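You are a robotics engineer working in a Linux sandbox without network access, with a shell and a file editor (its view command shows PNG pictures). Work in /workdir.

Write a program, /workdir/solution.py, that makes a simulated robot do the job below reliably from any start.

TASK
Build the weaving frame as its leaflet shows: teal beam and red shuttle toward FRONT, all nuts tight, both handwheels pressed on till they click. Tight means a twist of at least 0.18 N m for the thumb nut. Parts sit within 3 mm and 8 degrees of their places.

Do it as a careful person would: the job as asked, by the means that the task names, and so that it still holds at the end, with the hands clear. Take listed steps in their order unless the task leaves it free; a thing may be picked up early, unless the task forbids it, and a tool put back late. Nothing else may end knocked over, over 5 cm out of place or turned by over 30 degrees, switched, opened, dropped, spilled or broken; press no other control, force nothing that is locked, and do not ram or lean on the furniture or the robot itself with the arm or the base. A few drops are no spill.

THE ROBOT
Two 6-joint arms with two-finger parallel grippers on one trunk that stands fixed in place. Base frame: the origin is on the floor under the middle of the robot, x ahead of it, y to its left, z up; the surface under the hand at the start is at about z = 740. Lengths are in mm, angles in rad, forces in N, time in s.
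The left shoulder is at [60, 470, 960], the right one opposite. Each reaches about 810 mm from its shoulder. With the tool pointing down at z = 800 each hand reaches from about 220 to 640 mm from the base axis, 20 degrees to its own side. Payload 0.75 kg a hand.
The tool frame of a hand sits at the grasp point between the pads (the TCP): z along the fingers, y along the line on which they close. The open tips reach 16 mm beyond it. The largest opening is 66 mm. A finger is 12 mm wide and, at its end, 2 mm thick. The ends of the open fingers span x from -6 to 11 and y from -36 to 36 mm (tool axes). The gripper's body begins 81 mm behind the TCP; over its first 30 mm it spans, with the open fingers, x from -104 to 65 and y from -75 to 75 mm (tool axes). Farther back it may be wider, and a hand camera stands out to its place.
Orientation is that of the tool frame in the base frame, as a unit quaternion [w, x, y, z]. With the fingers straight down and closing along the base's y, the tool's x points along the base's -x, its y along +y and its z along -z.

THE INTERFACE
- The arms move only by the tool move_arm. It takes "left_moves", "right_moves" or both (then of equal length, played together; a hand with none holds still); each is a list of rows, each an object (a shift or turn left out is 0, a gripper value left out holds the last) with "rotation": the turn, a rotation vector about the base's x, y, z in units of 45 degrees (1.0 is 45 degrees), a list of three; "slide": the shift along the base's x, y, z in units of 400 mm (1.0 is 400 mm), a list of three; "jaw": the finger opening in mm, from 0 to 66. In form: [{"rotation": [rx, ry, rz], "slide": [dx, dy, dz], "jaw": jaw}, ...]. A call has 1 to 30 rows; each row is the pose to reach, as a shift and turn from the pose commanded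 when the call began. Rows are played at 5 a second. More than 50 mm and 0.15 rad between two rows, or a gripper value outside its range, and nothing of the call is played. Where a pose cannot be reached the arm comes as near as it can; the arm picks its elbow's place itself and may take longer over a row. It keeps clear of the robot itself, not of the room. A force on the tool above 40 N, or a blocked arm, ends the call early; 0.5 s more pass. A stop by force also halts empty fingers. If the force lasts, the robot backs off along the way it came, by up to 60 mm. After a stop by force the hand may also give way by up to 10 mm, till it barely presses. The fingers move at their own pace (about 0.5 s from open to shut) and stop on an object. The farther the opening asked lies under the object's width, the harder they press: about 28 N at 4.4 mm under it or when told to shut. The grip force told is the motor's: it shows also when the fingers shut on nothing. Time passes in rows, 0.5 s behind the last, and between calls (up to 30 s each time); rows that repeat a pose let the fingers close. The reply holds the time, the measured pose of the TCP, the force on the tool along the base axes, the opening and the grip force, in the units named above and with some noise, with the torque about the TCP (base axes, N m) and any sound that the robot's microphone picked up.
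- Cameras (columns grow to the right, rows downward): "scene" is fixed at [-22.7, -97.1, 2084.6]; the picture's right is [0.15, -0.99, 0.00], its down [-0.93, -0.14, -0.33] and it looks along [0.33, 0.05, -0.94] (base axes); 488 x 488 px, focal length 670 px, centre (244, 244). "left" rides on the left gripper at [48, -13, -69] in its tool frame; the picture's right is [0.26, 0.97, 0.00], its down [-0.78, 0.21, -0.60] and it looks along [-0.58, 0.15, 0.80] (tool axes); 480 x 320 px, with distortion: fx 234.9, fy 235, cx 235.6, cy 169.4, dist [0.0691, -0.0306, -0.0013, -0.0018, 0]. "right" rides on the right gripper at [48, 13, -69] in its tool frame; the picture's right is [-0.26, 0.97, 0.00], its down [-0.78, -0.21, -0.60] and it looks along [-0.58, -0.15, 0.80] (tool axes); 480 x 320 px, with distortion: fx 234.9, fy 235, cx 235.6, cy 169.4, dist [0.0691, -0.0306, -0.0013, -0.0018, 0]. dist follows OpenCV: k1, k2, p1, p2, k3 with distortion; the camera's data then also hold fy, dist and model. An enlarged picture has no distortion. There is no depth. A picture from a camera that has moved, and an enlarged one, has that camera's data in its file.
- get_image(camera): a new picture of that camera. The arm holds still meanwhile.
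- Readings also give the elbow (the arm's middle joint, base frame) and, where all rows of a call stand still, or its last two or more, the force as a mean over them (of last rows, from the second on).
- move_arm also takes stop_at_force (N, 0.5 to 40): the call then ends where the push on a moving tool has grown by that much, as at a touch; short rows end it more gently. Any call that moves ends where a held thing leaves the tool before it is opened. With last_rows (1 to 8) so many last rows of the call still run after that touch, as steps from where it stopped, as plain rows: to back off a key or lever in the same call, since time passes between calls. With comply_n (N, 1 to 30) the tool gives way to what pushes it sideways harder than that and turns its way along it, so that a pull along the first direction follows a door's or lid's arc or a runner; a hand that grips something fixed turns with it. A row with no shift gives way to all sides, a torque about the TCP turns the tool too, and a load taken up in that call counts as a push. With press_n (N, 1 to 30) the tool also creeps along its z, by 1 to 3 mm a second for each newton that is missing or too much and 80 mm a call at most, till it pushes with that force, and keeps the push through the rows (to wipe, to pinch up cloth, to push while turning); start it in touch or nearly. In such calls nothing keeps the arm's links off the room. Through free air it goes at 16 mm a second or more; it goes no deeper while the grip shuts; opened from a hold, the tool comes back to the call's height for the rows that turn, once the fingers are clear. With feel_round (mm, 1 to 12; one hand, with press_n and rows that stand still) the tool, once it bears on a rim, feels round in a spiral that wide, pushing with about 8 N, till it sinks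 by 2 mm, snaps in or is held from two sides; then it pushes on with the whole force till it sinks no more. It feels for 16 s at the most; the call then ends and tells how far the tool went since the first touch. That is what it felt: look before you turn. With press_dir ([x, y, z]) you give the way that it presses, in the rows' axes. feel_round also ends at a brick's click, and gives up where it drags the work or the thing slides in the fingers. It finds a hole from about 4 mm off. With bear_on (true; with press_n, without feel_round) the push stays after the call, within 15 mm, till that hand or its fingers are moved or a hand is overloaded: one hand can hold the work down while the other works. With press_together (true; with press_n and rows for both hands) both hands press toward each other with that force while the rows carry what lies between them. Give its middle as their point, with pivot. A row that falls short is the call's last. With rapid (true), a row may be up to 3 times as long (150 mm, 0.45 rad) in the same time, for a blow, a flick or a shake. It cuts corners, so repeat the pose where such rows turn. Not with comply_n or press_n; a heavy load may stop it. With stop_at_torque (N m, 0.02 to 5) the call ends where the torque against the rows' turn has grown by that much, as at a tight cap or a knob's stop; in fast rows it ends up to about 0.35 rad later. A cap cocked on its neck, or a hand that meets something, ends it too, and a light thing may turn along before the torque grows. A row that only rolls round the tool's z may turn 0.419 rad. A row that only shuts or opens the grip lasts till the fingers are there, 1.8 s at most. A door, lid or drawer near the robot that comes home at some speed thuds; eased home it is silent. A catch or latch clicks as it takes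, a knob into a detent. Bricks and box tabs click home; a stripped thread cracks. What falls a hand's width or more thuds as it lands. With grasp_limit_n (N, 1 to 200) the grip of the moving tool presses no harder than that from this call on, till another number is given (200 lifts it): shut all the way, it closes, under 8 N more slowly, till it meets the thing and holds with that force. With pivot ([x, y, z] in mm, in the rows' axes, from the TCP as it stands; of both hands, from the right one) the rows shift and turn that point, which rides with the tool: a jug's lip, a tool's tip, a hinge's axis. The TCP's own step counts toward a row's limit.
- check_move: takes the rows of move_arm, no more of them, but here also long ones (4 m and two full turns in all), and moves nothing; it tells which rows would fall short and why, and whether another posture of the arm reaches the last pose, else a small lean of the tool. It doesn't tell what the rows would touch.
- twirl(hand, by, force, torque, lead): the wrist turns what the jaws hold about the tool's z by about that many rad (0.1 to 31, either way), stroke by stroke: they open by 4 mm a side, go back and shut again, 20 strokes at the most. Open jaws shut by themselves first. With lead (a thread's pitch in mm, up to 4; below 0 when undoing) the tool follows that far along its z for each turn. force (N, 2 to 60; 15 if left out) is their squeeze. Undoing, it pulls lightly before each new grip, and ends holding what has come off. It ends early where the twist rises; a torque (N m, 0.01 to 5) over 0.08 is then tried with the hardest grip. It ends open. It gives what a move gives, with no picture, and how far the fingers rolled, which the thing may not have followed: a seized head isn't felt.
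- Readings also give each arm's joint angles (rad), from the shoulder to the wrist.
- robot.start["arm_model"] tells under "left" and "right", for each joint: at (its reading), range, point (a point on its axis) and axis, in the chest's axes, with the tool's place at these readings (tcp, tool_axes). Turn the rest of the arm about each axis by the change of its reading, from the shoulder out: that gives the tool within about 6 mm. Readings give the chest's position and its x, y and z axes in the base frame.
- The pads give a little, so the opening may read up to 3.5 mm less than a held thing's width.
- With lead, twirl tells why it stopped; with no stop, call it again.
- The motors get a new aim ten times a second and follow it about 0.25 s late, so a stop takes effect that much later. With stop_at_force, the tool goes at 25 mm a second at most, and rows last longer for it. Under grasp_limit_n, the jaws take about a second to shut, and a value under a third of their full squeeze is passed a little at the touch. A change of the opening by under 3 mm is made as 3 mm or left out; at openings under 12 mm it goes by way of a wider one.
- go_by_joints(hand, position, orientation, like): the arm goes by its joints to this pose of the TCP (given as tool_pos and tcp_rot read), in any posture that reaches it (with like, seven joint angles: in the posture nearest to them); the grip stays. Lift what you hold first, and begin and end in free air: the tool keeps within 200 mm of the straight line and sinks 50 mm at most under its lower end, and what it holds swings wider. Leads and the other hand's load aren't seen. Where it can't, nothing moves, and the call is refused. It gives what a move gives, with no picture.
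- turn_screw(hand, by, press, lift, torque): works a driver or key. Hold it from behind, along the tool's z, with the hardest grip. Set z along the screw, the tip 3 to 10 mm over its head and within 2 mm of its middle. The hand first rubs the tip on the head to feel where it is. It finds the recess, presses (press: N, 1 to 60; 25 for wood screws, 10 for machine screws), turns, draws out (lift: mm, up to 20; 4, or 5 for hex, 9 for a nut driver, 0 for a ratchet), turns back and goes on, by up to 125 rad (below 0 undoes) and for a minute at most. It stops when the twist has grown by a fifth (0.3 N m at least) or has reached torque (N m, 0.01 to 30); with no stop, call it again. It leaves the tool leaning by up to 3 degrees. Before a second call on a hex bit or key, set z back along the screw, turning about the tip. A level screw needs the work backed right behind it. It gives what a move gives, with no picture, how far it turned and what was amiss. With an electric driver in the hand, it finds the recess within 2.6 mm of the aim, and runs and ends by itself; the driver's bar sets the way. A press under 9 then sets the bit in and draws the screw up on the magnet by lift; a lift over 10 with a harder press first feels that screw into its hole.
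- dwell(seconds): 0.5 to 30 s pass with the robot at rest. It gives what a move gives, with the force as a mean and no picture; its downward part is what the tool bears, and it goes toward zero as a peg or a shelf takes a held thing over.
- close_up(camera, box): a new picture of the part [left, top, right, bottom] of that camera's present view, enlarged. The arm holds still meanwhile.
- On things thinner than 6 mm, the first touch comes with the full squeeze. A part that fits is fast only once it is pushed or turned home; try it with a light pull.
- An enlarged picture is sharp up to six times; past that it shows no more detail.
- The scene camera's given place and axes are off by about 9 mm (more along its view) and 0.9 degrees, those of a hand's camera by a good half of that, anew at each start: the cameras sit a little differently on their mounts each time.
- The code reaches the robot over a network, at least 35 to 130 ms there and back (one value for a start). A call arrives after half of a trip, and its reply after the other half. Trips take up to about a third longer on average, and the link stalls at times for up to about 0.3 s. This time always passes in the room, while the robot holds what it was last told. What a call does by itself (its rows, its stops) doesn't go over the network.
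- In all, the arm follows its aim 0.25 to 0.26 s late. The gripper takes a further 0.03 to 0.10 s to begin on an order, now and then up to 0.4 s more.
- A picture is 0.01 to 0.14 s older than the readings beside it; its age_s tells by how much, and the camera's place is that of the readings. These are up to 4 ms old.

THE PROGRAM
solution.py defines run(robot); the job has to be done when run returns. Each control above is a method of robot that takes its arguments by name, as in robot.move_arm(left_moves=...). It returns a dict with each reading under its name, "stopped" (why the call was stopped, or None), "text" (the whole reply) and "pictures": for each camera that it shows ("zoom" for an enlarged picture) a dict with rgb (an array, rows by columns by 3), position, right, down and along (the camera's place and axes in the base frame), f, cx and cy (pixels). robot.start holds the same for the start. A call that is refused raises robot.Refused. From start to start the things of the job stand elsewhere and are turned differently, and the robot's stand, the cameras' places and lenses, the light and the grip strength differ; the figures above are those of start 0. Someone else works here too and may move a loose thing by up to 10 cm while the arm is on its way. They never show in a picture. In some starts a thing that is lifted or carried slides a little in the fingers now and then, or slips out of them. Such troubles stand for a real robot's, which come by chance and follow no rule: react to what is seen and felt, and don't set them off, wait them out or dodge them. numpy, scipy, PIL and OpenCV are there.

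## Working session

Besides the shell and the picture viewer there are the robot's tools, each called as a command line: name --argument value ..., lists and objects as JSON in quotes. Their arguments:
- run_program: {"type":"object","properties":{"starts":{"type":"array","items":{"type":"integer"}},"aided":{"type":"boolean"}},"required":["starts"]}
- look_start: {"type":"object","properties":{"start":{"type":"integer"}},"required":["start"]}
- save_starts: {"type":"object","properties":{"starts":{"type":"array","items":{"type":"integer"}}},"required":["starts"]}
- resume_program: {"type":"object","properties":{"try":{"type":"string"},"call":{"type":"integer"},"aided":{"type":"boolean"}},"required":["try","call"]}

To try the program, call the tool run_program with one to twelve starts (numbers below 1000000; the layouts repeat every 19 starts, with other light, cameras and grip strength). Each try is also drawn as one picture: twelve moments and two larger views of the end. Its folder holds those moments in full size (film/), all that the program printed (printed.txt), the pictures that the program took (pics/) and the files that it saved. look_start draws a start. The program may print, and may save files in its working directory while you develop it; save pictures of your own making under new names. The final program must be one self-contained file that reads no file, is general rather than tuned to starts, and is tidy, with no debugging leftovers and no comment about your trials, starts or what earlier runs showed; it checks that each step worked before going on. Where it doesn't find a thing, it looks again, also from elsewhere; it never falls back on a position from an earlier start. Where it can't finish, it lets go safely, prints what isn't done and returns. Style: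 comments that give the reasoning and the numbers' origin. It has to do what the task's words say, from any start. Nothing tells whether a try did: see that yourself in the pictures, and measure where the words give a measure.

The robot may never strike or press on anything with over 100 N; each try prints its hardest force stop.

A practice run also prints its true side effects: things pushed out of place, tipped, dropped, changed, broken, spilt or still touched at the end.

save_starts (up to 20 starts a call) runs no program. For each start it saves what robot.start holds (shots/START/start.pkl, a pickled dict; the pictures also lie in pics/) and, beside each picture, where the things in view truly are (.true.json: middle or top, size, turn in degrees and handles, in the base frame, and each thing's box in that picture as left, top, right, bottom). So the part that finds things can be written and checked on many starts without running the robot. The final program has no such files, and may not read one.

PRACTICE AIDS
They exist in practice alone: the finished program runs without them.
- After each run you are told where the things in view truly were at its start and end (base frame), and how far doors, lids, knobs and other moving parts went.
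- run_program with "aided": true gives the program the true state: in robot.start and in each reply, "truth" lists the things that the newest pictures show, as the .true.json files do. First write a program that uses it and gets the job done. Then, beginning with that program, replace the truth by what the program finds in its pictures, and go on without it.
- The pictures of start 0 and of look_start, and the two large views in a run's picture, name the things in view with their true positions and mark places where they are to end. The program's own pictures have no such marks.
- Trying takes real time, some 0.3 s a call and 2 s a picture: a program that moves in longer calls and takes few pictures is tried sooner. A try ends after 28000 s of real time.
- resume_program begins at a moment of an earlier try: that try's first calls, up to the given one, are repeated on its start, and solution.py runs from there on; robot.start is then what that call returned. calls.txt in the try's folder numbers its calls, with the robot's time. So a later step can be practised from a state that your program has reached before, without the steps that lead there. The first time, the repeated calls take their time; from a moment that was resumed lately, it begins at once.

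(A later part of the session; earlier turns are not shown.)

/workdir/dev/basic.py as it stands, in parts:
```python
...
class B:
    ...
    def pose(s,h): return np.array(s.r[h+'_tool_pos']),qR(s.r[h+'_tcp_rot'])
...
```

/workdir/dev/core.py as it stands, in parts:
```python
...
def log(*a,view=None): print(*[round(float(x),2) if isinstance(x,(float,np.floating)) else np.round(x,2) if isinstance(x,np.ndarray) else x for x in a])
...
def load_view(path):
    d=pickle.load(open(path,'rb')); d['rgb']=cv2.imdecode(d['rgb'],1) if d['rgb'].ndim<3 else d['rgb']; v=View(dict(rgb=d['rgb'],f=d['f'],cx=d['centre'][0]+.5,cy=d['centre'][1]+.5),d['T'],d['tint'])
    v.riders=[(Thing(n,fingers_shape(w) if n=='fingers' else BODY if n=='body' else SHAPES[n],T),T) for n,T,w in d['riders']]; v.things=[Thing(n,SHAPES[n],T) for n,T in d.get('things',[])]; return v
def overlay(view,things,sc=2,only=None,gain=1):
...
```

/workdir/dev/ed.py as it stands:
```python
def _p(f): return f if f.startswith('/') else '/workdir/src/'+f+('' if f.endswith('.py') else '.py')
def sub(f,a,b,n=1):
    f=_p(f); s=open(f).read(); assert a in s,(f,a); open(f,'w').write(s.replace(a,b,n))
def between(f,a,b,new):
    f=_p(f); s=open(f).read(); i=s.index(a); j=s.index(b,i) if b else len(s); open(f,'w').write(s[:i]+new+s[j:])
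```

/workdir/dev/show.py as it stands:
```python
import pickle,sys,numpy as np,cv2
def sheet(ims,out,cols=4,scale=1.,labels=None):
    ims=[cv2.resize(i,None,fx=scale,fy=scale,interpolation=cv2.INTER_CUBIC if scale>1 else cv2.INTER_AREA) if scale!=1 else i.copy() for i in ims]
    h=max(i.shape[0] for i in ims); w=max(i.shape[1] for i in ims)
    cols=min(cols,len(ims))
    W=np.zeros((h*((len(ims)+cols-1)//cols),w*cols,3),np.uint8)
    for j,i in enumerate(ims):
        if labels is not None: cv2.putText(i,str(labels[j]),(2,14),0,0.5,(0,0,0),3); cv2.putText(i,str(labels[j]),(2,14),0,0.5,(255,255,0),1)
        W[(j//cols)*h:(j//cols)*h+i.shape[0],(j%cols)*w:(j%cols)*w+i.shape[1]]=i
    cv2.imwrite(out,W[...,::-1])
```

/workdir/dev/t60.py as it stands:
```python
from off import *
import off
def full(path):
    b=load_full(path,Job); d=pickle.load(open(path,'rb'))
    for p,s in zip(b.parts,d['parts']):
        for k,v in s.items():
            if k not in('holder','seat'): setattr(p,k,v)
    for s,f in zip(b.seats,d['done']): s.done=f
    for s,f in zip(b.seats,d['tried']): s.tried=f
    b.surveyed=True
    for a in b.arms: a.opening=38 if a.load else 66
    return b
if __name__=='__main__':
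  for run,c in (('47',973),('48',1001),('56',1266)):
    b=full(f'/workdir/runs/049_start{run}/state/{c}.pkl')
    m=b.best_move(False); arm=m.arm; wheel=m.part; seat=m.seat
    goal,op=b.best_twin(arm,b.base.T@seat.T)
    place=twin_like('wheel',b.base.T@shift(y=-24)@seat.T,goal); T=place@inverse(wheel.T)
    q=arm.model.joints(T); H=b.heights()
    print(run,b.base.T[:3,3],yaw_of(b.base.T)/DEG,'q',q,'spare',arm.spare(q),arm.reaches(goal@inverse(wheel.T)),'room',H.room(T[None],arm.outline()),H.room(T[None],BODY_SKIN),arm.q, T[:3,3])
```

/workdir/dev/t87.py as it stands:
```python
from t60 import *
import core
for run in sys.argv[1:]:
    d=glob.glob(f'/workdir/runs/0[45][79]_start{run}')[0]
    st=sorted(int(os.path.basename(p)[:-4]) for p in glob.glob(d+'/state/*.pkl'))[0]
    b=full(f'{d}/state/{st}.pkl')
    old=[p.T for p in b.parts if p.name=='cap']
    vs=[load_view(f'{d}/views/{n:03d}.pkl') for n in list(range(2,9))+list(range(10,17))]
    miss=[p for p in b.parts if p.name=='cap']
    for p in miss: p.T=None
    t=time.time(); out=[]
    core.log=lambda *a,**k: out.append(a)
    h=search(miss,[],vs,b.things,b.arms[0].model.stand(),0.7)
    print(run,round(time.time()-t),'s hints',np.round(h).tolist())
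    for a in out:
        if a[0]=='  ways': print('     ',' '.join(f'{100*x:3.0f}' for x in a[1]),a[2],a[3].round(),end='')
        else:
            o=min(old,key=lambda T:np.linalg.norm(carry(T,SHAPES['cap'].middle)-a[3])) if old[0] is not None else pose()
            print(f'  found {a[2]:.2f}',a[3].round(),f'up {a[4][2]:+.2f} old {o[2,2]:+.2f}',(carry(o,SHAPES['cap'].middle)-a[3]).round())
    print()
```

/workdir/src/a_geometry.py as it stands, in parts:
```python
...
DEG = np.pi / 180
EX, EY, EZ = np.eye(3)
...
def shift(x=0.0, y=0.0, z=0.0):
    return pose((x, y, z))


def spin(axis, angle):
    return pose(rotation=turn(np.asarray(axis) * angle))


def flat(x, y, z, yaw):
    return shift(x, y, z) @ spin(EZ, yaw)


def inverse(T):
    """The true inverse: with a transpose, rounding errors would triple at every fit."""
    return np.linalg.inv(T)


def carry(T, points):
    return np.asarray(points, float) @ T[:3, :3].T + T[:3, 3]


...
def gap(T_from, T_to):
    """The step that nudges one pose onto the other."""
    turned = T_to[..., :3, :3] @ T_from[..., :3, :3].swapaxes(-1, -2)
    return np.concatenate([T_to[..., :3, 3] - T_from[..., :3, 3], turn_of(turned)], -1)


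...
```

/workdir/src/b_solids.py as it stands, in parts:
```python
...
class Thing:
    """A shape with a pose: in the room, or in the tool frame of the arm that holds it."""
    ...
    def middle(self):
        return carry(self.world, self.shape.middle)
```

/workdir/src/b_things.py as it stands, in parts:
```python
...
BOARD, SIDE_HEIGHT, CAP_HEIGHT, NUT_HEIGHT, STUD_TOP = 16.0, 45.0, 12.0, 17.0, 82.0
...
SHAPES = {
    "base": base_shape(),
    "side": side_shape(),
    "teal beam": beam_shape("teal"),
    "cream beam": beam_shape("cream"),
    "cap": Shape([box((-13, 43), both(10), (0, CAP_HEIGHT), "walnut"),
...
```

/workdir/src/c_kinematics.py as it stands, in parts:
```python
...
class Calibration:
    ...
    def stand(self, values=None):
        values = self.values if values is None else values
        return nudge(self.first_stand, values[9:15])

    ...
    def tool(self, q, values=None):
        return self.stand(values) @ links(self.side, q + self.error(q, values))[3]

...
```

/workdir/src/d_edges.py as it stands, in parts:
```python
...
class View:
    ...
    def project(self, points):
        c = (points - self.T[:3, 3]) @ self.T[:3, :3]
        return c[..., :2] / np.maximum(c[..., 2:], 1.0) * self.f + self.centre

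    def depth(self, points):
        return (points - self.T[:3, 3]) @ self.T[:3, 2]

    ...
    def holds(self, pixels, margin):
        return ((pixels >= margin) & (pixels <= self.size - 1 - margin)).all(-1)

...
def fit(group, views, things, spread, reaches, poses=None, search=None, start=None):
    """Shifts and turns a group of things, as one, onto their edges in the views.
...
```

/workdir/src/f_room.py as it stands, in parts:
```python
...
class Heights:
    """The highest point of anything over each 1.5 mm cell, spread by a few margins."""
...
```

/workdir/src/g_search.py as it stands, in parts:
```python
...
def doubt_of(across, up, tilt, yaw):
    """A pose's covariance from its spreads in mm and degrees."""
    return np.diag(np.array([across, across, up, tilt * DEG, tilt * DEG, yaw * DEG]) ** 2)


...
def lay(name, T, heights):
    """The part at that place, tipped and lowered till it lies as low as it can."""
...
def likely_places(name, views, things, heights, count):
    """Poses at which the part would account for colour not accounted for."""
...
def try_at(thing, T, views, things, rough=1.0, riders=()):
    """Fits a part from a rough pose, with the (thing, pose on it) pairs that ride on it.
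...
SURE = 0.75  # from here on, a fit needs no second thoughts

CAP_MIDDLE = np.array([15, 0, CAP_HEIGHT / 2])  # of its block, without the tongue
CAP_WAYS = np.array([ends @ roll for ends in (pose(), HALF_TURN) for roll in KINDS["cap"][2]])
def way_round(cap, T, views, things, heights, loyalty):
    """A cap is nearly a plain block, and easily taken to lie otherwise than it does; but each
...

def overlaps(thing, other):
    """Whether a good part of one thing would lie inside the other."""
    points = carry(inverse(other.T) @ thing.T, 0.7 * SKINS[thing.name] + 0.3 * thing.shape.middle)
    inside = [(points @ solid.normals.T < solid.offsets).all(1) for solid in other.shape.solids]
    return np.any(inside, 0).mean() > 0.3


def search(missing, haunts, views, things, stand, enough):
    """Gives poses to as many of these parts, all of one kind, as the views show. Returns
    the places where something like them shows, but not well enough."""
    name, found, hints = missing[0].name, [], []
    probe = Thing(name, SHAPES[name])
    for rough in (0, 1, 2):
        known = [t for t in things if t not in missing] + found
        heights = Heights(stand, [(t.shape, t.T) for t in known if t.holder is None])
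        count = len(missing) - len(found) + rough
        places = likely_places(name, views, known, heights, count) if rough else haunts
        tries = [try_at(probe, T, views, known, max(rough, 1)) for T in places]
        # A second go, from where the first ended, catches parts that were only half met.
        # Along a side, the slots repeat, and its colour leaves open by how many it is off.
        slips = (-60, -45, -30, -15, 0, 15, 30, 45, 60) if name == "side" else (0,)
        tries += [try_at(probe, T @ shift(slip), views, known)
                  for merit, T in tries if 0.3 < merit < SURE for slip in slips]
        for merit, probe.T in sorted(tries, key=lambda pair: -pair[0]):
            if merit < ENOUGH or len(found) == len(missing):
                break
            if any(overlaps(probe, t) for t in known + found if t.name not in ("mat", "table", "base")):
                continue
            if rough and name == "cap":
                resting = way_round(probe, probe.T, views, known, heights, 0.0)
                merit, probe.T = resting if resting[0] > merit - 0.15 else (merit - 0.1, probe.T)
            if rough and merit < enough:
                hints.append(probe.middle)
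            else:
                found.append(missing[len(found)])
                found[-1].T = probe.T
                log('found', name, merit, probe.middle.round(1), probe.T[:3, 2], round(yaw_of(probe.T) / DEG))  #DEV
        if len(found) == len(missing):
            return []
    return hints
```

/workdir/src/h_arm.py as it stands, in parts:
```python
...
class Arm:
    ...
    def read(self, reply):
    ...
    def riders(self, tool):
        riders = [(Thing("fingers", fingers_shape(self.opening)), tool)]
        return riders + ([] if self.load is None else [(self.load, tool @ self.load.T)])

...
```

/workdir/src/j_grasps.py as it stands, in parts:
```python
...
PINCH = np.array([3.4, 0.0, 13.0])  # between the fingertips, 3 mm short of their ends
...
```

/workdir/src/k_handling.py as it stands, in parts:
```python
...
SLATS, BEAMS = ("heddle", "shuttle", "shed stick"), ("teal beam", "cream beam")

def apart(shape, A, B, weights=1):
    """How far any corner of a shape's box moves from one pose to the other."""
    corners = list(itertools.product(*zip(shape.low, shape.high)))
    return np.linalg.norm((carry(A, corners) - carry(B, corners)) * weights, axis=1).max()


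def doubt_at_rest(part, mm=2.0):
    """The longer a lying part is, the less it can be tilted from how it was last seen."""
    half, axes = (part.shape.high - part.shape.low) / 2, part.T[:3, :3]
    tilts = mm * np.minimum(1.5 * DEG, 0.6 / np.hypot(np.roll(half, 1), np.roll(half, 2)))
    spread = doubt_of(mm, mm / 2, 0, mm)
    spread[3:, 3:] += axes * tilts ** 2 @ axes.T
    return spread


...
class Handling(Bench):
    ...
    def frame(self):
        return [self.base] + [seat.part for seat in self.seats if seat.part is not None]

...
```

View /workdir/pics/a.png

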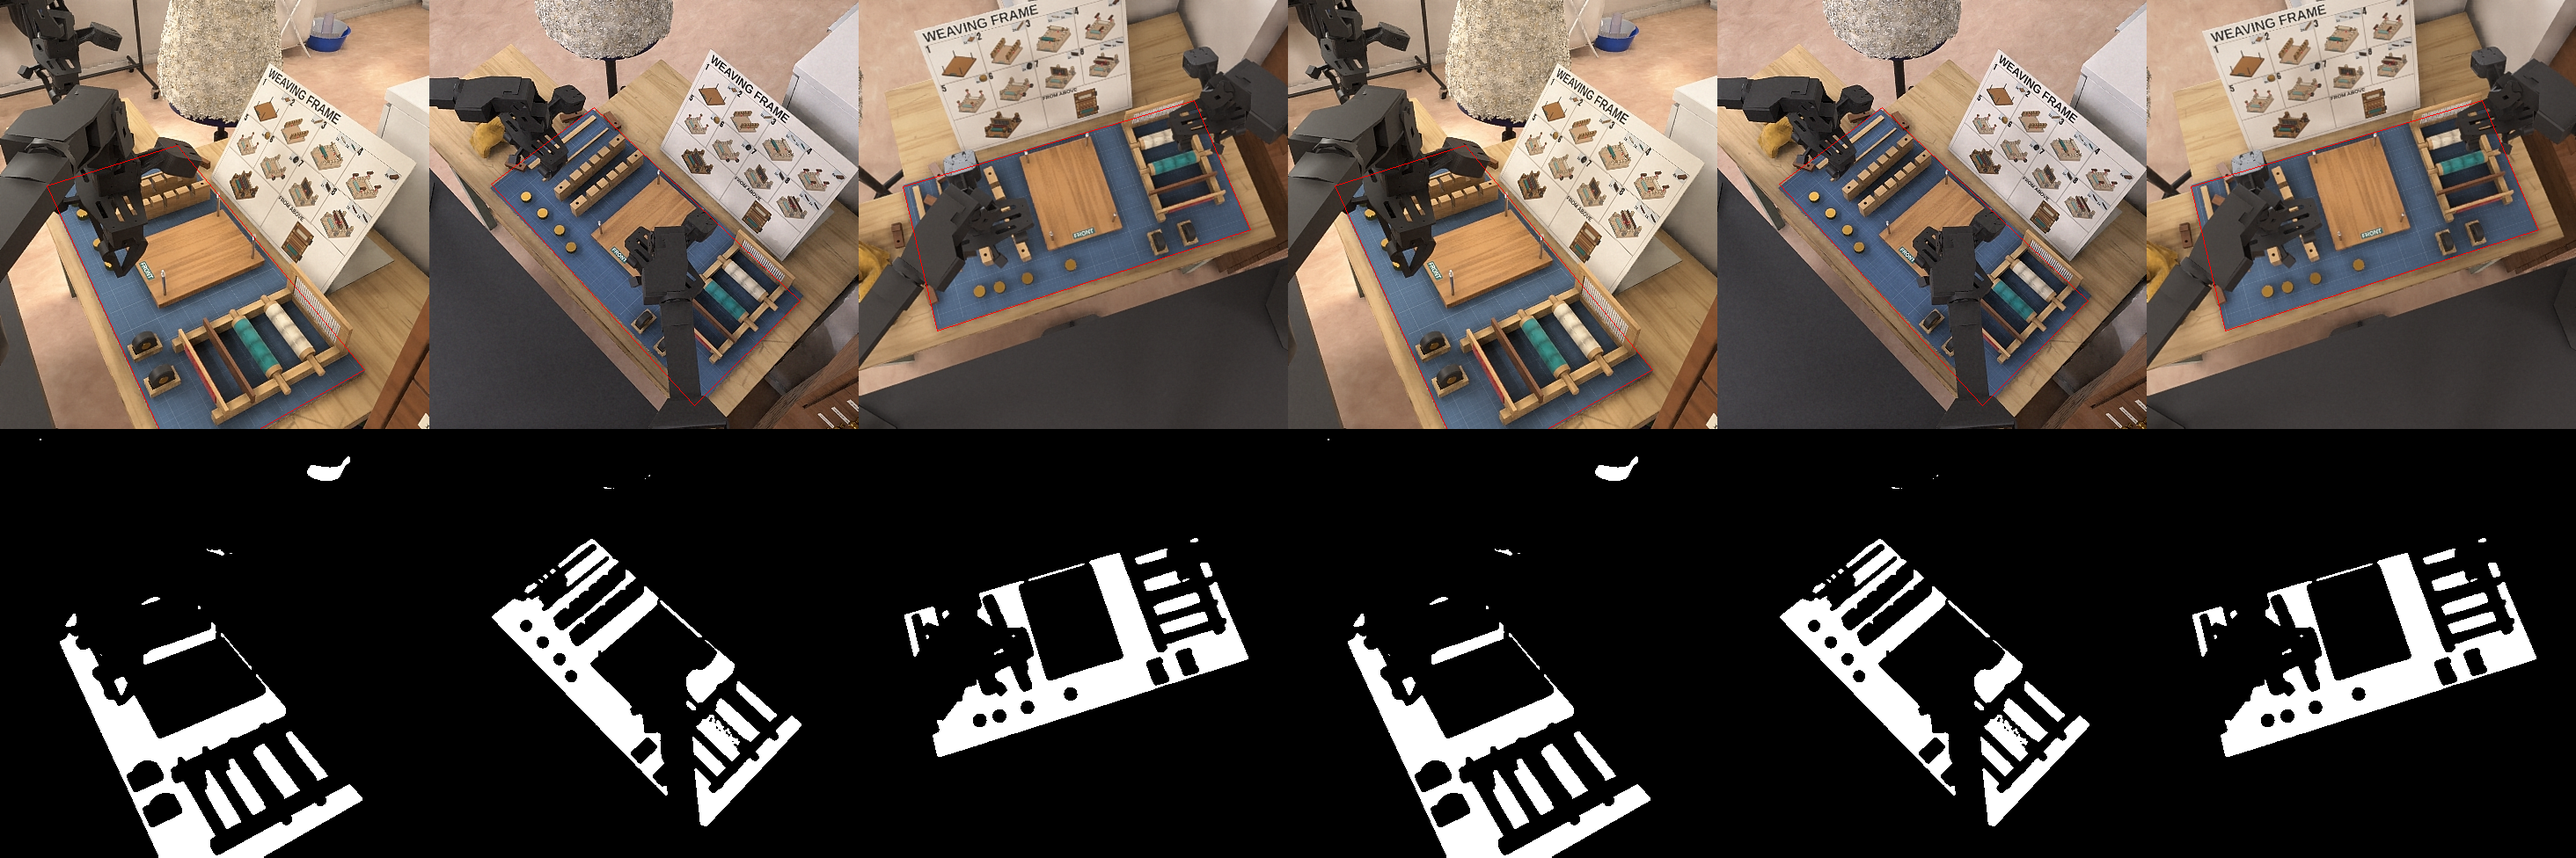

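```bash
cd /workdir/dev; cat > zm.py <<'E'
# zm.py prefix start:n:x,y,z ... : crops round a point of the mat
from core import *
pre=sys.argv[1]; items=[a.split(':') for a in sys.argv[2:] if ':' in a]
opt=dict(a.split('=') for a in sys.argv if '=' in a); r=int(opt.get('r',60)); z=int(opt.get('z',3)); ims=[]; labels=[]
for s,ns,at in items:
  for n in ns.split(','):
    v=load_view(f'/workdir/runs/{pre}_start{s}/views/{int(n):03d}.pkl'); g=min(2,110/np.median(v.rgb)) if np.median(v.rgb)<110 else 1
    u,w=np.clip(np.rint(v.project(np.array(eval(at),float))).astype(int),r,(480-r,320-r))
    im=cv2.resize(np.clip(v.rgb*g,0,255).astype(np.uint8),None,fx=z,fy=z,interpolation=cv2.INTER_CUBIC)
    ims.append(im[(w-r)*z:(w+r)*z,(u-r)*z:(u+r)*z]); labels.append(f'{s}:{n}')
sheet(ims,'/workdir/pics/a.png',cols=max(1,int(1500/(2*r*z))),labels=labels)
E
python zm.py 057 68:2,3,4,6:-60,310,5 69:2,3,4,6:-70,325,5 73:3,4,5,6:65,290,8
```

```text
(no output)
```

View /workdir/pics/a.png

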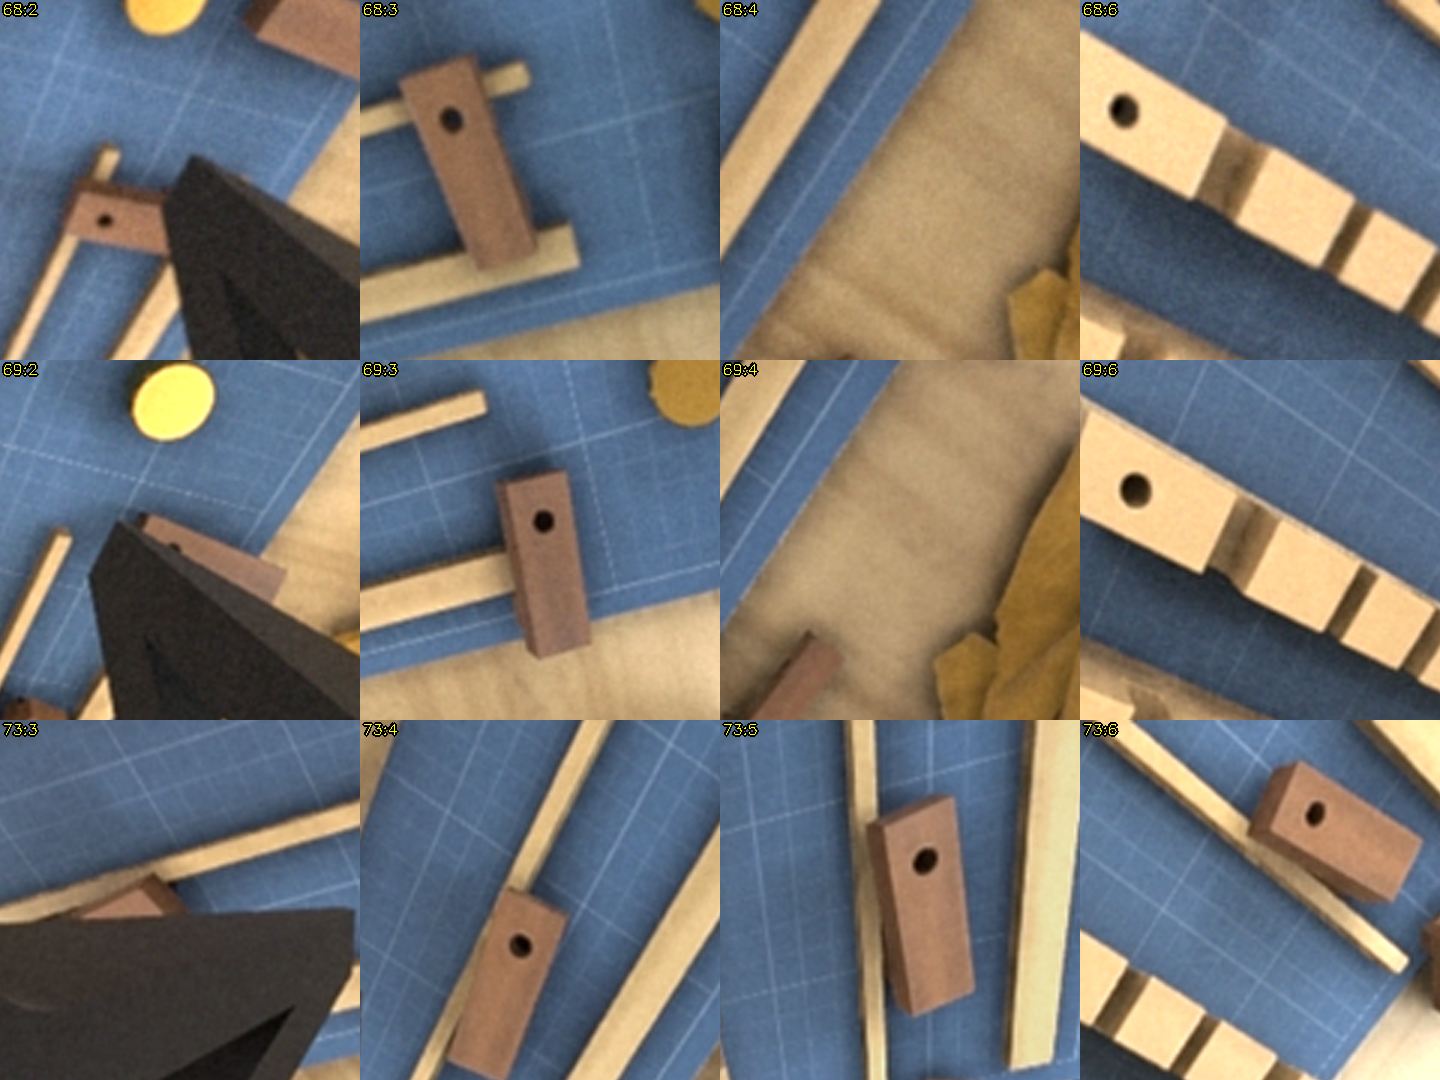

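```bash
cd /workdir/dev; cat > /tmp/x.py <<'E'
from ed import *
between('g_search','CAP_MIDDLE = np.array','def overlaps(','''# How a fit may have gone wrong, as moves in the part's own frame. Along a side the slots repeat.
# A cap is nearly a plain block, and may lie on its back or lean on something.
MISTAKES = {"side": [shift(x) for x in range(-60, 61, 15)],
            "cap": [shift(z=CAP_HEIGHT / 2) @ spin(EX, (half + lean) * DEG) @ shift(z=-CAP_HEIGHT / 2)
                    for half in (0, 180) for lean in (-25, 0, 25)]}


def apart(shape, A, B):
    """How far any corner of a shape's box moves from one pose to the other."""
    corners = list(itertools.product(*zip(shape.low, shape.high)))
    return np.linalg.norm(carry(A, corners) - carry(B, corners), axis=1).max()


''')
between('g_search','''    for rough in (0, 1, 2):
        known''','''        for merit, probe.T in sorted(tries''','''    for rough in (0, 1, 2):
        known, places = [t for t in things if t not in missing] + found, haunts
        if rough:
            heights = Heights(stand, [(t.shape, t.T) for t in known if t.holder is None])
            places = likely_places(name, views, known, heights, len(missing) - len(found) + rough)
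        tries = sorted((try_at(probe, T, views, known, max(rough, 1)) for T in places), key=lambda pair: -pair[0])
        # A second go, from where the first ended, catches parts that were only half met.
        again = []
        for merit, T in tries:
            if 0.3 < merit < (0.95 if name == "cap" else SURE) and all(apart(probe.shape, T, P) > 4 for P in again):
                again.append(T)
        tries += [try_at(probe, T @ mistake, views, known)
                  for T in again[:12] for mistake in MISTAKES.get(name, [pose()])]
''')
sub('g_search','''            if rough and name == "cap":
                resting = way_round(probe, probe.T, views, known, heights, 0.0)
                merit, probe.T = resting if resting[0] > merit - 0.15 else (merit - 0.1, probe.T)
''','')
between('k_handling','def apart(','def doubt_at_rest','')
E
PYTHONPATH=. python /tmp/x.py; grep -n "apart(.*weights\|apart(.*, (" ../src/*.py | head; sed -i 's/old=\[p.T for p in b.parts if p.name==.cap.\]/old=[p.T for p in b.parts if p.name=="cap" and p.T is not None]/; s/np.round(h).tolist())/np.round(h[:2]).tolist())/' t87.py
(python t87.py 61 63 65 66 67 68 > /tmp/a.txt & python t87.py 69 73 74 75 38 39 > /tmp/b.txt; wait); cat /tmp/a.txt /tmp/b.txt | grep -v '^$'
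```

```text
61 9 s hints []
  found 1.05 [162. 344.   8.] up +0.95 old +0.95 [-0.  0.  0.]
  found 1.03 [-120.  396.    1.] up +0.01 old +0.01 [ 0. -0.  0.]
  found 1.03 [-29. 294.   9.] up +0.98 old +0.98 [-0. -0.  0.]
  found 0.96 [ -4. 356.   5.] up +0.95 old +0.95 [-0.  0. -0.]
63 10 s hints []
  found 1.10 [ 24. 303.   7.] up +0.99 old +0.99 [-0.  0. -0.]
  found 1.10 [131. 307.  10.] up +1.00 old +1.00 [-0. -0.  0.]
  found 0.95 [ 10. 386.   1.] up -0.01 old -0.01 [-0.  0. -0.]
  found 0.84 [-122.  380.   -2.] up +0.99 old +0.99 [ 0. -0.  0.]
65 10 s hints []
  found 1.04 [ 17. 341.  10.] up +1.00 old +1.00 [-0.  0.  0.]
  found 1.02 [143. 270.  10.] up +1.00 old +1.00 [-0. -0.  0.]
  found 0.99 [-59. 280.  10.] up +0.99 old +1.00 [-1. -1.  1.]
  found 0.86 [125. 384.   0.] up +0.02 old +0.02 [-0.  0.  0.]
66 9 s hints []
  found 1.06 [ 25. 307.  11.] up +1.00 old +1.00 [-0. -0. -0.]
  found 0.99 [158. 299.  10.] up +1.00 old +1.00 [ 0.  0. -0.]
  found 0.94 [-52. 283.  10.] up +0.99 old +0.99 [-0.  0. -0.]
  found 0.73 [  5. 379.  -2.] up +0.98 old +0.98 [-0.  0. -0.]
67 10 s hints []
  found 1.03 [-89. 354.   6.] up +0.98 old +0.98 [-0. -0.  0.]
  found 1.02 [172. 276.   5.] up +0.95 old +0.95 [ 0. -0. -0.]
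  found 1.00 [ 98. 292.  10.] up +1.00 old +1.00 [ 0. -0. -0.]
  found 0.97 [ 57. 396.  -0.] up -1.00 old -1.00 [ 0. -0.  0.]
68 9 s hints []
  found 1.01 [ 94. 390.  -2.] up +0.99 old +0.99 [ 0. -0.  0.]
  found 1.00 [157. 294.  10.] up +1.00 old +1.00 [ 0.  0. -0.]
  found 0.94 [-41. 300.   6.] up +0.99 old +0.99 [ 0. -0.  0.]
  found 0.87 [-128.  329.    4.] up +0.98 old +0.98 [ 0. -0.  0.]
69 10 s hints []
  found 1.08 [151. 332.  11.] up +1.00 old +1.00 [ 0.  0. -0.]
  found 0.95 [ 64. 386.   0.] up +0.02 old +0.02 [-0.  0.  0.]
  found 0.91 [ 43. 300.   8.] up +0.98 old +0.98 [-0. -0.  0.]
  found 0.81 [-69. 328.  17.] up +0.91 old -0.94 [-2.  0.  6.]
73 18 s hints [[-206.0, -114.0, 2.0], [-206.0, -115.0, 4.0]]
  found 1.09 [ 93. 293.  10.] up +0.98 old +0.98 [-0. -0. -0.]
  found 0.92 [-31. 389.   1.] up +0.02 old +0.02 [ 0. -0. -0.]
  found 0.90 [126. 371.  -1.] up +0.98 old +0.98 [ 0.  0. -0.]
74 10 s hints []
  found 1.11 [ 55. 289.  10.] up +1.00 old +1.00 [ 0. -0.  0.]
  found 1.09 [193. 347.  -1.] up -1.00 old -1.00 [-0.  0. -0.]
  found 0.94 [ 74. 370.   2.] up +1.00 old +1.00 [ 0. -0.  0.]
  found 0.87 [-29. 389.   1.] up +0.01 old +0.01 [-0. -0. -0.]
75 8 s hints []
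  found 1.06 [131. 307.  11.] up +1.00 old +1.00 [-0.  0. -0.]
  found 0.91 [-37. 304.  11.] up +1.00 old +1.00 [ 0. -0. -1.]
  found 0.90 [-114.  374.    1.] up +0.99 old +0.99 [-0. -0.  0.]
  found 0.87 [  5. 356.   5.] up +0.94 old +0.94 [-0.  0. -0.]
38 10 s hints []
  found 1.12 [131. 307.  10.] up +1.00 old +1.00 [-0. -0.  0.]
  found 1.08 [ 83. 370.   4.] up +0.92 old +0.92 [ 0. -0. -0.]
  found 1.06 [ 70. 117.   7.] up +0.99 old +0.99 [-0. -0. -0.]
  found 1.06 [-18. 280.  11.] up +1.00 old +1.00 [ 0. -0. -0.]
39 10 s hints []
  found 1.04 [ 30. 276.  11.] up +1.00 old +1.00 [-0. -0.  0.]
  found 1.00 [169. 276.   4.] up +0.95 old +0.95 [ 0.  0. -0.]
  found 0.98 [105. 369.   1.] up +0.99 old +0.99 [-0. -0.  0.]
  found 0.97 [-100.  370.    5.] up +0.92 old +0.91 [0. 0. 0.]
```

```bash
cd /workdir/dev; cat > t88.py <<'E'
from t60 import *
import core
d='/workdir/runs/057_start73'
st=sorted(int(os.path.basename(p)[:-4]) for p in glob.glob(d+'/state/*.pkl'))
b=full(f'{d}/state/{st[0]}.pkl')
vs=[load_view(f'{d}/views/{n:03d}.pkl') for n in list(range(2,9))+list(range(10,17))]
miss=[p for p in b.parts if p.name=='cap']
print([None if p.T is None else (p.middle.round(),p.T[:3,0].round(2)) for p in miss],st[:4])
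for p in miss: p.T=None
search(miss,[],vs,b.things,b.arms[0].model.stand(),0.7)
known=b.things; H=Heights(b.arms[0].model.stand(),[(t.shape,t.T) for t in known]); probe=Thing('cap',SHAPES['cap'])
for T in likely_places('cap',vs,known,H,3):
    m,P=try_at(probe,T,vs,known,1); c=carry(T,probe.shape.middle)
    if abs(c[0]-65)<40: print(c.round(),T[:3,2].round(2),round(m,2),carry(P,probe.shape.middle).round(),P[:3,2].round(2),P[:3,0].round(2))
ims=[overlay(v,known,sc=2) for v in vs[2:5]]
cv2.imwrite('/workdir/pics/a.png',np.concatenate([i[:400] for i in ims])[...,::-1])
E
python t88.py; grep -h "found cap\|TROUBLE" ../runs/057_start73/log.txt | cut -c1-140
```

```text
[(array([ 93., 293.,  10.]), array([0.99, 0.13, 0.  ])), (array([-31., 389.,   1.]), array([-1.  ,  0.07, -0.  ])), (array([126., 371.,  -1.]), array([-0.98, -0.03,  0.19])), None] [90, 156, 210, 234]
found cap 1.09 [ 92.9 293.   10. ] [-0.02  0.17  0.98] 8
found cap 0.92 [-30.9 388.8   0.9] [0.07 1.   0.02] 176
found cap 0.9 [125.8 370.8  -1.1] [0.19 0.04 0.98] -178
[ 92. 290.  28.] [-0.16  0.    0.99] 0.39 [ 87. 290.  22.] [-0.04 -0.11  0.99] [0.99 0.12 0.05]
[ 92. 290.  28.] [0.16 0.   0.99] 0.43 [ 89. 290.  24.] [ 0.22 -0.13  0.97] [-0.96 -0.19  0.19]
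[ 95. 290.  30.] [ 0. -0. -1.] 0.59 [ 91. 293.  19.] [ 0.09 -0.16 -0.98] [0.99 0.1  0.07]
[ 95. 290.  30.] [ 0.  0. -1.] 0.36 [ 89. 290.  24.] [ 0.05  0.09 -1.  ] [-0.99 -0.12 -0.06]
[ 98. 290.  30.] [ 0. -0. -1.] 0.42 [ 92. 291.  22.] [-0.14  0.04 -0.99] [ 0.98  0.16 -0.13]
[ 98. 290.  30.] [ 0.  0. -1.] 0.2 [103. 291.  29.] [ 0.01  0.12 -0.99] [-0.99 -0.13 -0.03]
[44 60s 162] found cap 1.09 [ 92.8 293.   10. ] [-0.02  0.17  0.98] 8
[44 60s 162] found cap 0.92 [-30.9 388.8   0.9] [0.07 1.   0.02] 176
[44 60s 162] found cap 0.88 [125.9 370.9  -1.2] [0.19 0.03 0.98] -178
[90 353s 605] TROUBLE not to be found: cap 
[156 539s 841] found cap 0.53 [-206.6 -105.3   -1.4] [ 1.   -0.   -0.07] -88
[592 1142s 2048] TROUBLE the cap is not where it was 
[604 1169s 2070] TROUBLE the cap is not where it was 
[615 1193s 2090] TROUBLE no free way for the right arm 
[627 1216s 2112] found cap 0.66 [167.6 285.1  11. ] [-0.98 -0.21  0.06] -80
[630 1226s 2120] TROUBLE the cap is not where it was 
[639 1244s 2138] found cap 0.9 [176.9 296.4   4.7] [ 0.38 -0.12  0.92] 164
[859 1613s 3215] TROUBLE the nut does not show in the hand 
```

```bash
cd /workdir/dev; cat > t88.py <<'E'
from t60 import *
import core
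d='/workdir/runs/057_start73'
b=full(f'{d}/state/90.pkl'); b2=full(f'{d}/state/639.pkl') if os.path.exists(f'{d}/state/639.pkl') else None
T=[p.T for p in b2.parts if p.name=='cap' and p.seat is None][0]; print(carry(T,SHAPES['cap'].middle))
probe=Thing('cap',SHAPES['cap'],T); known=b.things
vs=[load_view(f'{d}/views/{n:03d}.pkl') for n in range(2,35)]
for n,v in zip(range(2,35),vs):
    u=v.project(probe.middle)
    if v.holds(u,5) and v.depth(probe.middle)>0: print(n,u.round(),round(v.depth(probe.middle)),round(fit([probe],[v],known,doubt_of(1,1,1,1),(3.,1.5),[T])[2],2))
H=Heights(b.arms[0].model.stand(),[(t.shape,t.T) for t in known])
for P in likely_places('cap',vs,known,H,3):
    c=carry(P,probe.shape.middle); m,Q=try_at(probe,P,vs,known,1); print(c.round(),round(m,2),end='; ')
E
python t88.py; python zm.py 057 73:4,5,6:177,296,5 r=80
```

```text
[176.87017121 296.41461556   4.67434508]
2 [241. 264.] 410 0.67
4 [167. 157.] 275 0.8
5 [335. 139.] 268 0.67
6 [408.  77.] 273 0.76
8 [398. 225.] 327 0.0
15 [353. 259.] 503 0.5
18 [422. 314.] 491 0.0
20 [322. 163.] 263 0.76
21 [ 76. 197.] 296 0.38
22 [413. 244.] 349 0.0
24 [422. 306.] 449 0.0
26 [280. 232.] 333 0.65
29 [325. 297.] 442 0.0
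30 [427. 306.] 464 0.0
31 [339.  61.] 199 0.83
33 [ 29. 223.] 321 0.0
[ 92. 290.  28.] 0.28; [ 92. 290.  28.] 0.4; [ -70. -184.   46.] 0.04; [ -70. -184.   43.] 0.08; [-40. 212.  53.] 0.47; [-40. 212.  52.] 0.73; [125. 371.  21.] 0.17; [125. 371.  21.] 0.29; [ -67. -184.   43.] -0.04; [ -67. -184.   42.] -0.0; [-43. 155.  53.] 0.47; [-43. 155.  53.] 0.43; [ -73. -187.   50.] 0.01; [ -73. -187.   50.] 0.01; [ -28. -241.   51.] 0.11; [ -28. -241.   51.] 0.13; [-34. 392.  21.] 0.24; [-34. 392.  21.] 0.1; [ -70. -187.   50.] 0.02; [ -70. -187.   50.] 0.0; [-37. 335.  18.] 0.13; [-37. 335.  18.] -0.07; [173. 290.   9.] 0.25; [173. 290.  10.] 0.12; [ -22. -241.   51.] 0.16; [ -22. -241.   46.] 0.06; [ -67. -184.   49.] 0.01; [ -67. -184.   47.] 0.02; [-34. 386.  21.] 0.34; [-34. 386.  21.] 0.27; [ -64. -184.   48.] -0.05; [ -64. -184.   44.] 0.04; [-37. 329.  18.] 0.03; [-37. 329.  18.] 0.15; [176. 296.   8.] 0.12; [176. 296.   7.] 0.15; [ -67. -184.   46.] -0.02; [ -67. -184.   46.] -0.04; [-43. 155.  54.] 0.43; [-43. 155.  54.] 0.34; [122. 368.  22.] 0.22; [122. 368.  22.] 0.2; [ -64. -184.   47.] -0.03; [ -64. -184.   47.] 0.02; [128. 371.  22.] 0.19; [128. 371.  22.] 0.18; [122. 155.  54.] 0.1; [122. 155.  54.] 0.19; 
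```

View /workdir/pics/a.png

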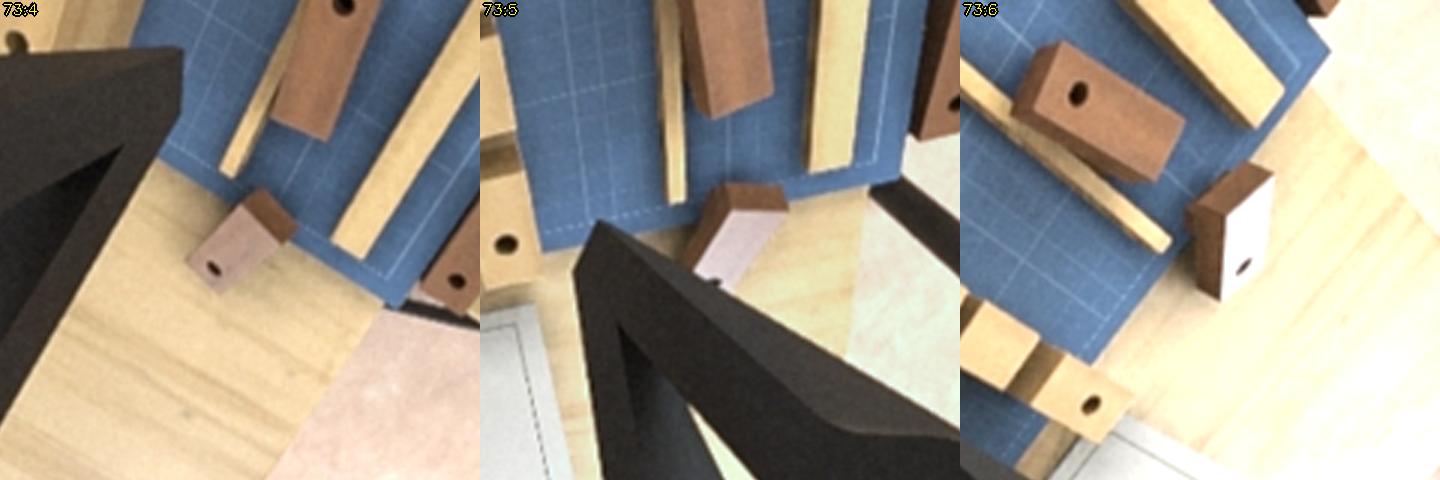

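```bash
cd /workdir/dev; cat > /tmp/x.py <<'E'
from ed import *
sub('g_search','''            places = likely_places(name, views, known, heights, len(missing) - len(found) + rough)
''','''            places = likely_places(name, views, known, heights, len(missing) - len(found) + rough)
        if rough == 2 and name == "cap":  # a gleam may leave too little colour to tell its heading
            spots = {tuple(np.rint(T[:2, 3] / 20)): T[:2, 3] for T in np.reshape(places, (-1, 4, 4))[::-1] @ pose(probe.shape.middle)}
            places = [lay(name, flat(*spot, 0, yaw * DEG) @ pose(-probe.shape.middle), heights)
                      for spot in spots.values() for yaw in range(0, 360, 36)]
''')
E
PYTHONPATH=. python /tmp/x.py; python t87.py 73
```

```text
73 22 s hints []
  found 1.09 [ 93. 293.  10.] up +0.98 old +0.98 [-0. -0. -0.]
  found 0.92 [-31. 389.   1.] up +0.02 old +0.02 [ 0. -0. -0.]
  found 0.90 [126. 371.  -1.] up +0.98 old +0.98 [ 0.  0. -0.]
  found 0.86 [177. 297.   4.] up +0.92 old +0.98 [-84.  -4.   6.]
```

```bash
cd /workdir/dev; cat > t89.py <<'E'
# slats: merit of the pose kept from the take, against a fit with the roll held
from core import *
for d in sys.argv[2:]:
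    d=glob.glob(f'/workdir/runs/{sys.argv[1]}_start{d}')[0]
    L=open(d+'/log.txt').read().splitlines(); name=None
    for k,l in enumerate(L):
        if 'MOVE' in l: name=next((s for s in SLATS if s in l),None); 
        if 'gripped' in l: inhand=None; ns=[]
        m=re.search(r'#(\d+) look (\w+)',l)
        if m and name: ns=(ns+[(int(m.group(1)),m.group(2))])[-2:]
        if ' peck ' in l and name:
            vs=[load_view(f'{d}/views/{n:03d}.pkl') for n,_ in (ns if ns[0][1]!=ns[-1][1] else ns[-1:])]
            v=vs[-1]; tool=v.riders[0][1]; part,W=v.riders[1]
            if part.name!=name: continue
            if inhand is None: inhand=inverse(tool)@W; print('\n',d[-7:],name,end=': ')
            for u in vs: u.riders=[(part,T) if t.name==name else (t,T) for t,T in u.riders]
            W=tool@inhand; axes=tool[:3,:3]; lever=W[:3,3]-carry(tool,PINCH)
            sl=np.block([[axes,np.cross(axes.T,lever).T],[np.zeros((3,3)),axes]])
            S=lambda *s: sl@np.diag(np.r_[s[:3],np.array(s[3:])*DEG]**2)@sl.T
            a=fit([part],vs,v.things,S(.1,.3,.1,.02,.05,.1),(2.5,1.5),[W])
            b=max((fit([part],vs,v.things,S(1.5,.5,1.5,.02,3,.6),(6.,3.,1.5),[tool@pose(PINCH)@spin(EY,s)@pose(-PINCH)@inhand],start=W) for s in (0,-.08,.08)),key=lambda r:r[2])
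            g=gap(pose(PINCH),inverse(tool)@b[0][0]@inverse(inhand)@pose(PINCH))
            h=float(l.split('height')[1].split()[0])
            print(f'h{h:.0f} {100*a[2]:.0f}/{100*b[2]:.0f}'+(f'({g[0]:.0f},{g[2]:.0f},{1e3*g[4]:.0f},{1e3*g[5]:.0f})' if apart(part.shape,W,b[0][0])>1.5 else ''),end='  ')
E
(python t89.py 057 61 63 65 66 > /tmp/a.txt & python t89.py 057 69 73 74 75 > /tmp/b.txt; wait); cat /tmp/a.txt /tmp/b.txt | cut -c1-900
```

```text
 start61 heddle: h51 65/69(-1,-1,34,1)  h30 63/70(1,-0,19,-4)  h21 60/66(1,-1,18,-3)  h4 50/65(1,-1,59,8)  h29 50/72(1,-1,66,1)  h21 45/66(1,-1,59,-0)  
 start61 shuttle: h38 75/76(-1,1,-26,-4)  h15 52/74(-1,1,67,-10)  h15 48/75(-1,1,70,-10)  h6 45/74(-1,1,86,-11)  h5 31/71(-0,-0,85,-30)  
 start61 shed stick: h39 60/60  h12 53/53(0,-1,-23,-11)  h7 48/47(0,0,-33,-7)  
 start63 heddle: h54 52/65(-1,-2,-0,-0)  h28 48/74(1,-2,-23,-7)  h21 49/71(1,-2,-18,-1)  h4 31/64(1,-2,-87,9)  h28 41/72(1,-3,-73,-1)  h20 38/67(1,-3,-77,3)  h4 31/62(0,-3,-120,9)  
 start63 shuttle: h33 74/86(1,1,-44,-4)  h12 70/81(0,1,-63,-9)  h6 66/81(0,1,-90,-7)  h6 49/70(1,0,-104,-36)  h14 62/79(1,0,-129,-31)  h5 63/80(1,-0,-149,-23)  h7 40/47(1,-0,-93,-42)  h8 41/62(2,-1,-107,-38)  
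 start63 shed stick: h35 37/37  h14 31/45(0,-1,-10,-18)  h13 30/48(0,-1,-9,-9)  h6 35/46(-0,-2,12,-14)  
 start65 heddle: h51 62/68  h28 66/73(-1,0,-6,0)  h23 64/69(-1,1,-4,1)  
 start65 shuttle: h33 84/88(-1,1,-7,3)  h16 83/85(-1,1,-6,2)  h6 81/83(-1,0,-11,4)  
 start65 shed stick: h37 68/71(0,0,41,0)  h15 64/67(-0,1,39,-2)  h8 60/68(-0,1,38,-5)  
 start66 heddle: h57 42/58(1,-2,-7,1)  h30 39/59(0,-3,-2,1)  h23 38/59(0,-3,0,4)  h3 45/62(0,-2,-60,14)  h30 42/66(1,-3,-63,1)  
 start66 shed stick: h33 63/68(-1,0,-15,-0)  h17 58/60(-1,0,-8,-2)  h14 55/57  h9 36/60(-0,-0,-24,-24)  h5 35/56(-1,0,-46,-27)  h5 35/52(-1,0,18,-18)  h9 29/47(-1,-0,-3,-24)  h6 24/50(-1,-1,13,-26)  h5 20/45(-0,-1,83,-19)  h4 25/44(-0,-2,108,-20)  h9 24/25(-0,-1,3,-2)  h39 29/52(-1,-4,60,6)  h16 35/53(-0,-4,62,6)  h10 34/52(-0,-4,73,7)  h5 21/46(-0,-2,47,-16)  h16 30/50(-0,-4,16,3)  h8 27/56(-0,-4,22,6)  h5 17/45(-0,-2,32,-12)  h10 20/46(-1,-2,66,-14)  h6 20/40(-0,-2,65,-16)  h5 23/39(-0,-3,121,-14)  h4 23/24(0,-1,77,4)  h8 22/27(-0,1,-52,3)  h4 25/28(0,1,-106,1)  h8 22/26(0,1,-61,-0)  h39 17/26(0,-2,25,-9)  h14 18/33(-0,-2,29,-10)  h8 18/32(-0,-1,33,-6)  h4 19/34(-0,-2,88,-9)  h16 18/32(-0,-1,49,-5)  h4 18/44(-0,-2,6,-9)  
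 start69 heddle: h47 72/81(-2,1,10,1)  h28 74/82(-2,0,11,1)  h23 74/82(-2,-0,8,-4)  
 start69 shuttle: h35 74/80(0,2,-6,-4)  h15 73/75(1,0,-37,-4)  h6 71/75(0,2,3,-5)  
 start69 shed stick: h40 47/48  h12 47/47(0,1,-4,-10)  h12 51/52(0,1,-28,-4)  
 start73 heddle: h48 59/76(1,-2,3,10)  h29 64/78(1,-2,5,10)  h23 63/78(1,-2,6,12)  h4 53/74(1,-2,52,18)  h28 54/75(1,-3,61,12)  h22 53/75(1,-2,66,11)  
 start73 shuttle: h37 60/75(1,-1,31,3)  h15 58/77(1,-1,41,13)  h7 55/74(1,-2,51,8)  h5 33/74(1,-3,103,-17)  h15 43/73(1,-3,106,3)  h6 39/72(1,-3,141,4)  
 start73 shed stick: h37 55/58  h15 63/63  h6 54/57(-0,-1,12,0)  
 start74 heddle: h50 56/72(-0,3,14,-7)  h27 56/78(-0,3,8,-6)  h23 61/71(-0,3,1,-3)  
 start74 shuttle: h35 75/79(-1,1,-26,-1)  h15 72/72  h7 67/67  
 start74 shed stick: h36 50/51  h17 45/49  h13 35/42(-0,-1,-34,0)  
 start75 heddle: h51 66/75(0,-1,20,-8)  h27 69/77(0,-0,13,-8)  h30 71/76(0,-0,22,-6)  h20 62/71(-0,-0,-39,0)  
 start75 shuttle: h36 83/84(-1,1,-7,-1)  h15 85/85(-0,-1,19,2)  h7 80/79(0,-1,11,1)  
 start75 shed stick: h37 54/58  h16 49/50  h7 31/40(1,-0,60,7)  h13 33/50(0,-1,56,-2)  
```

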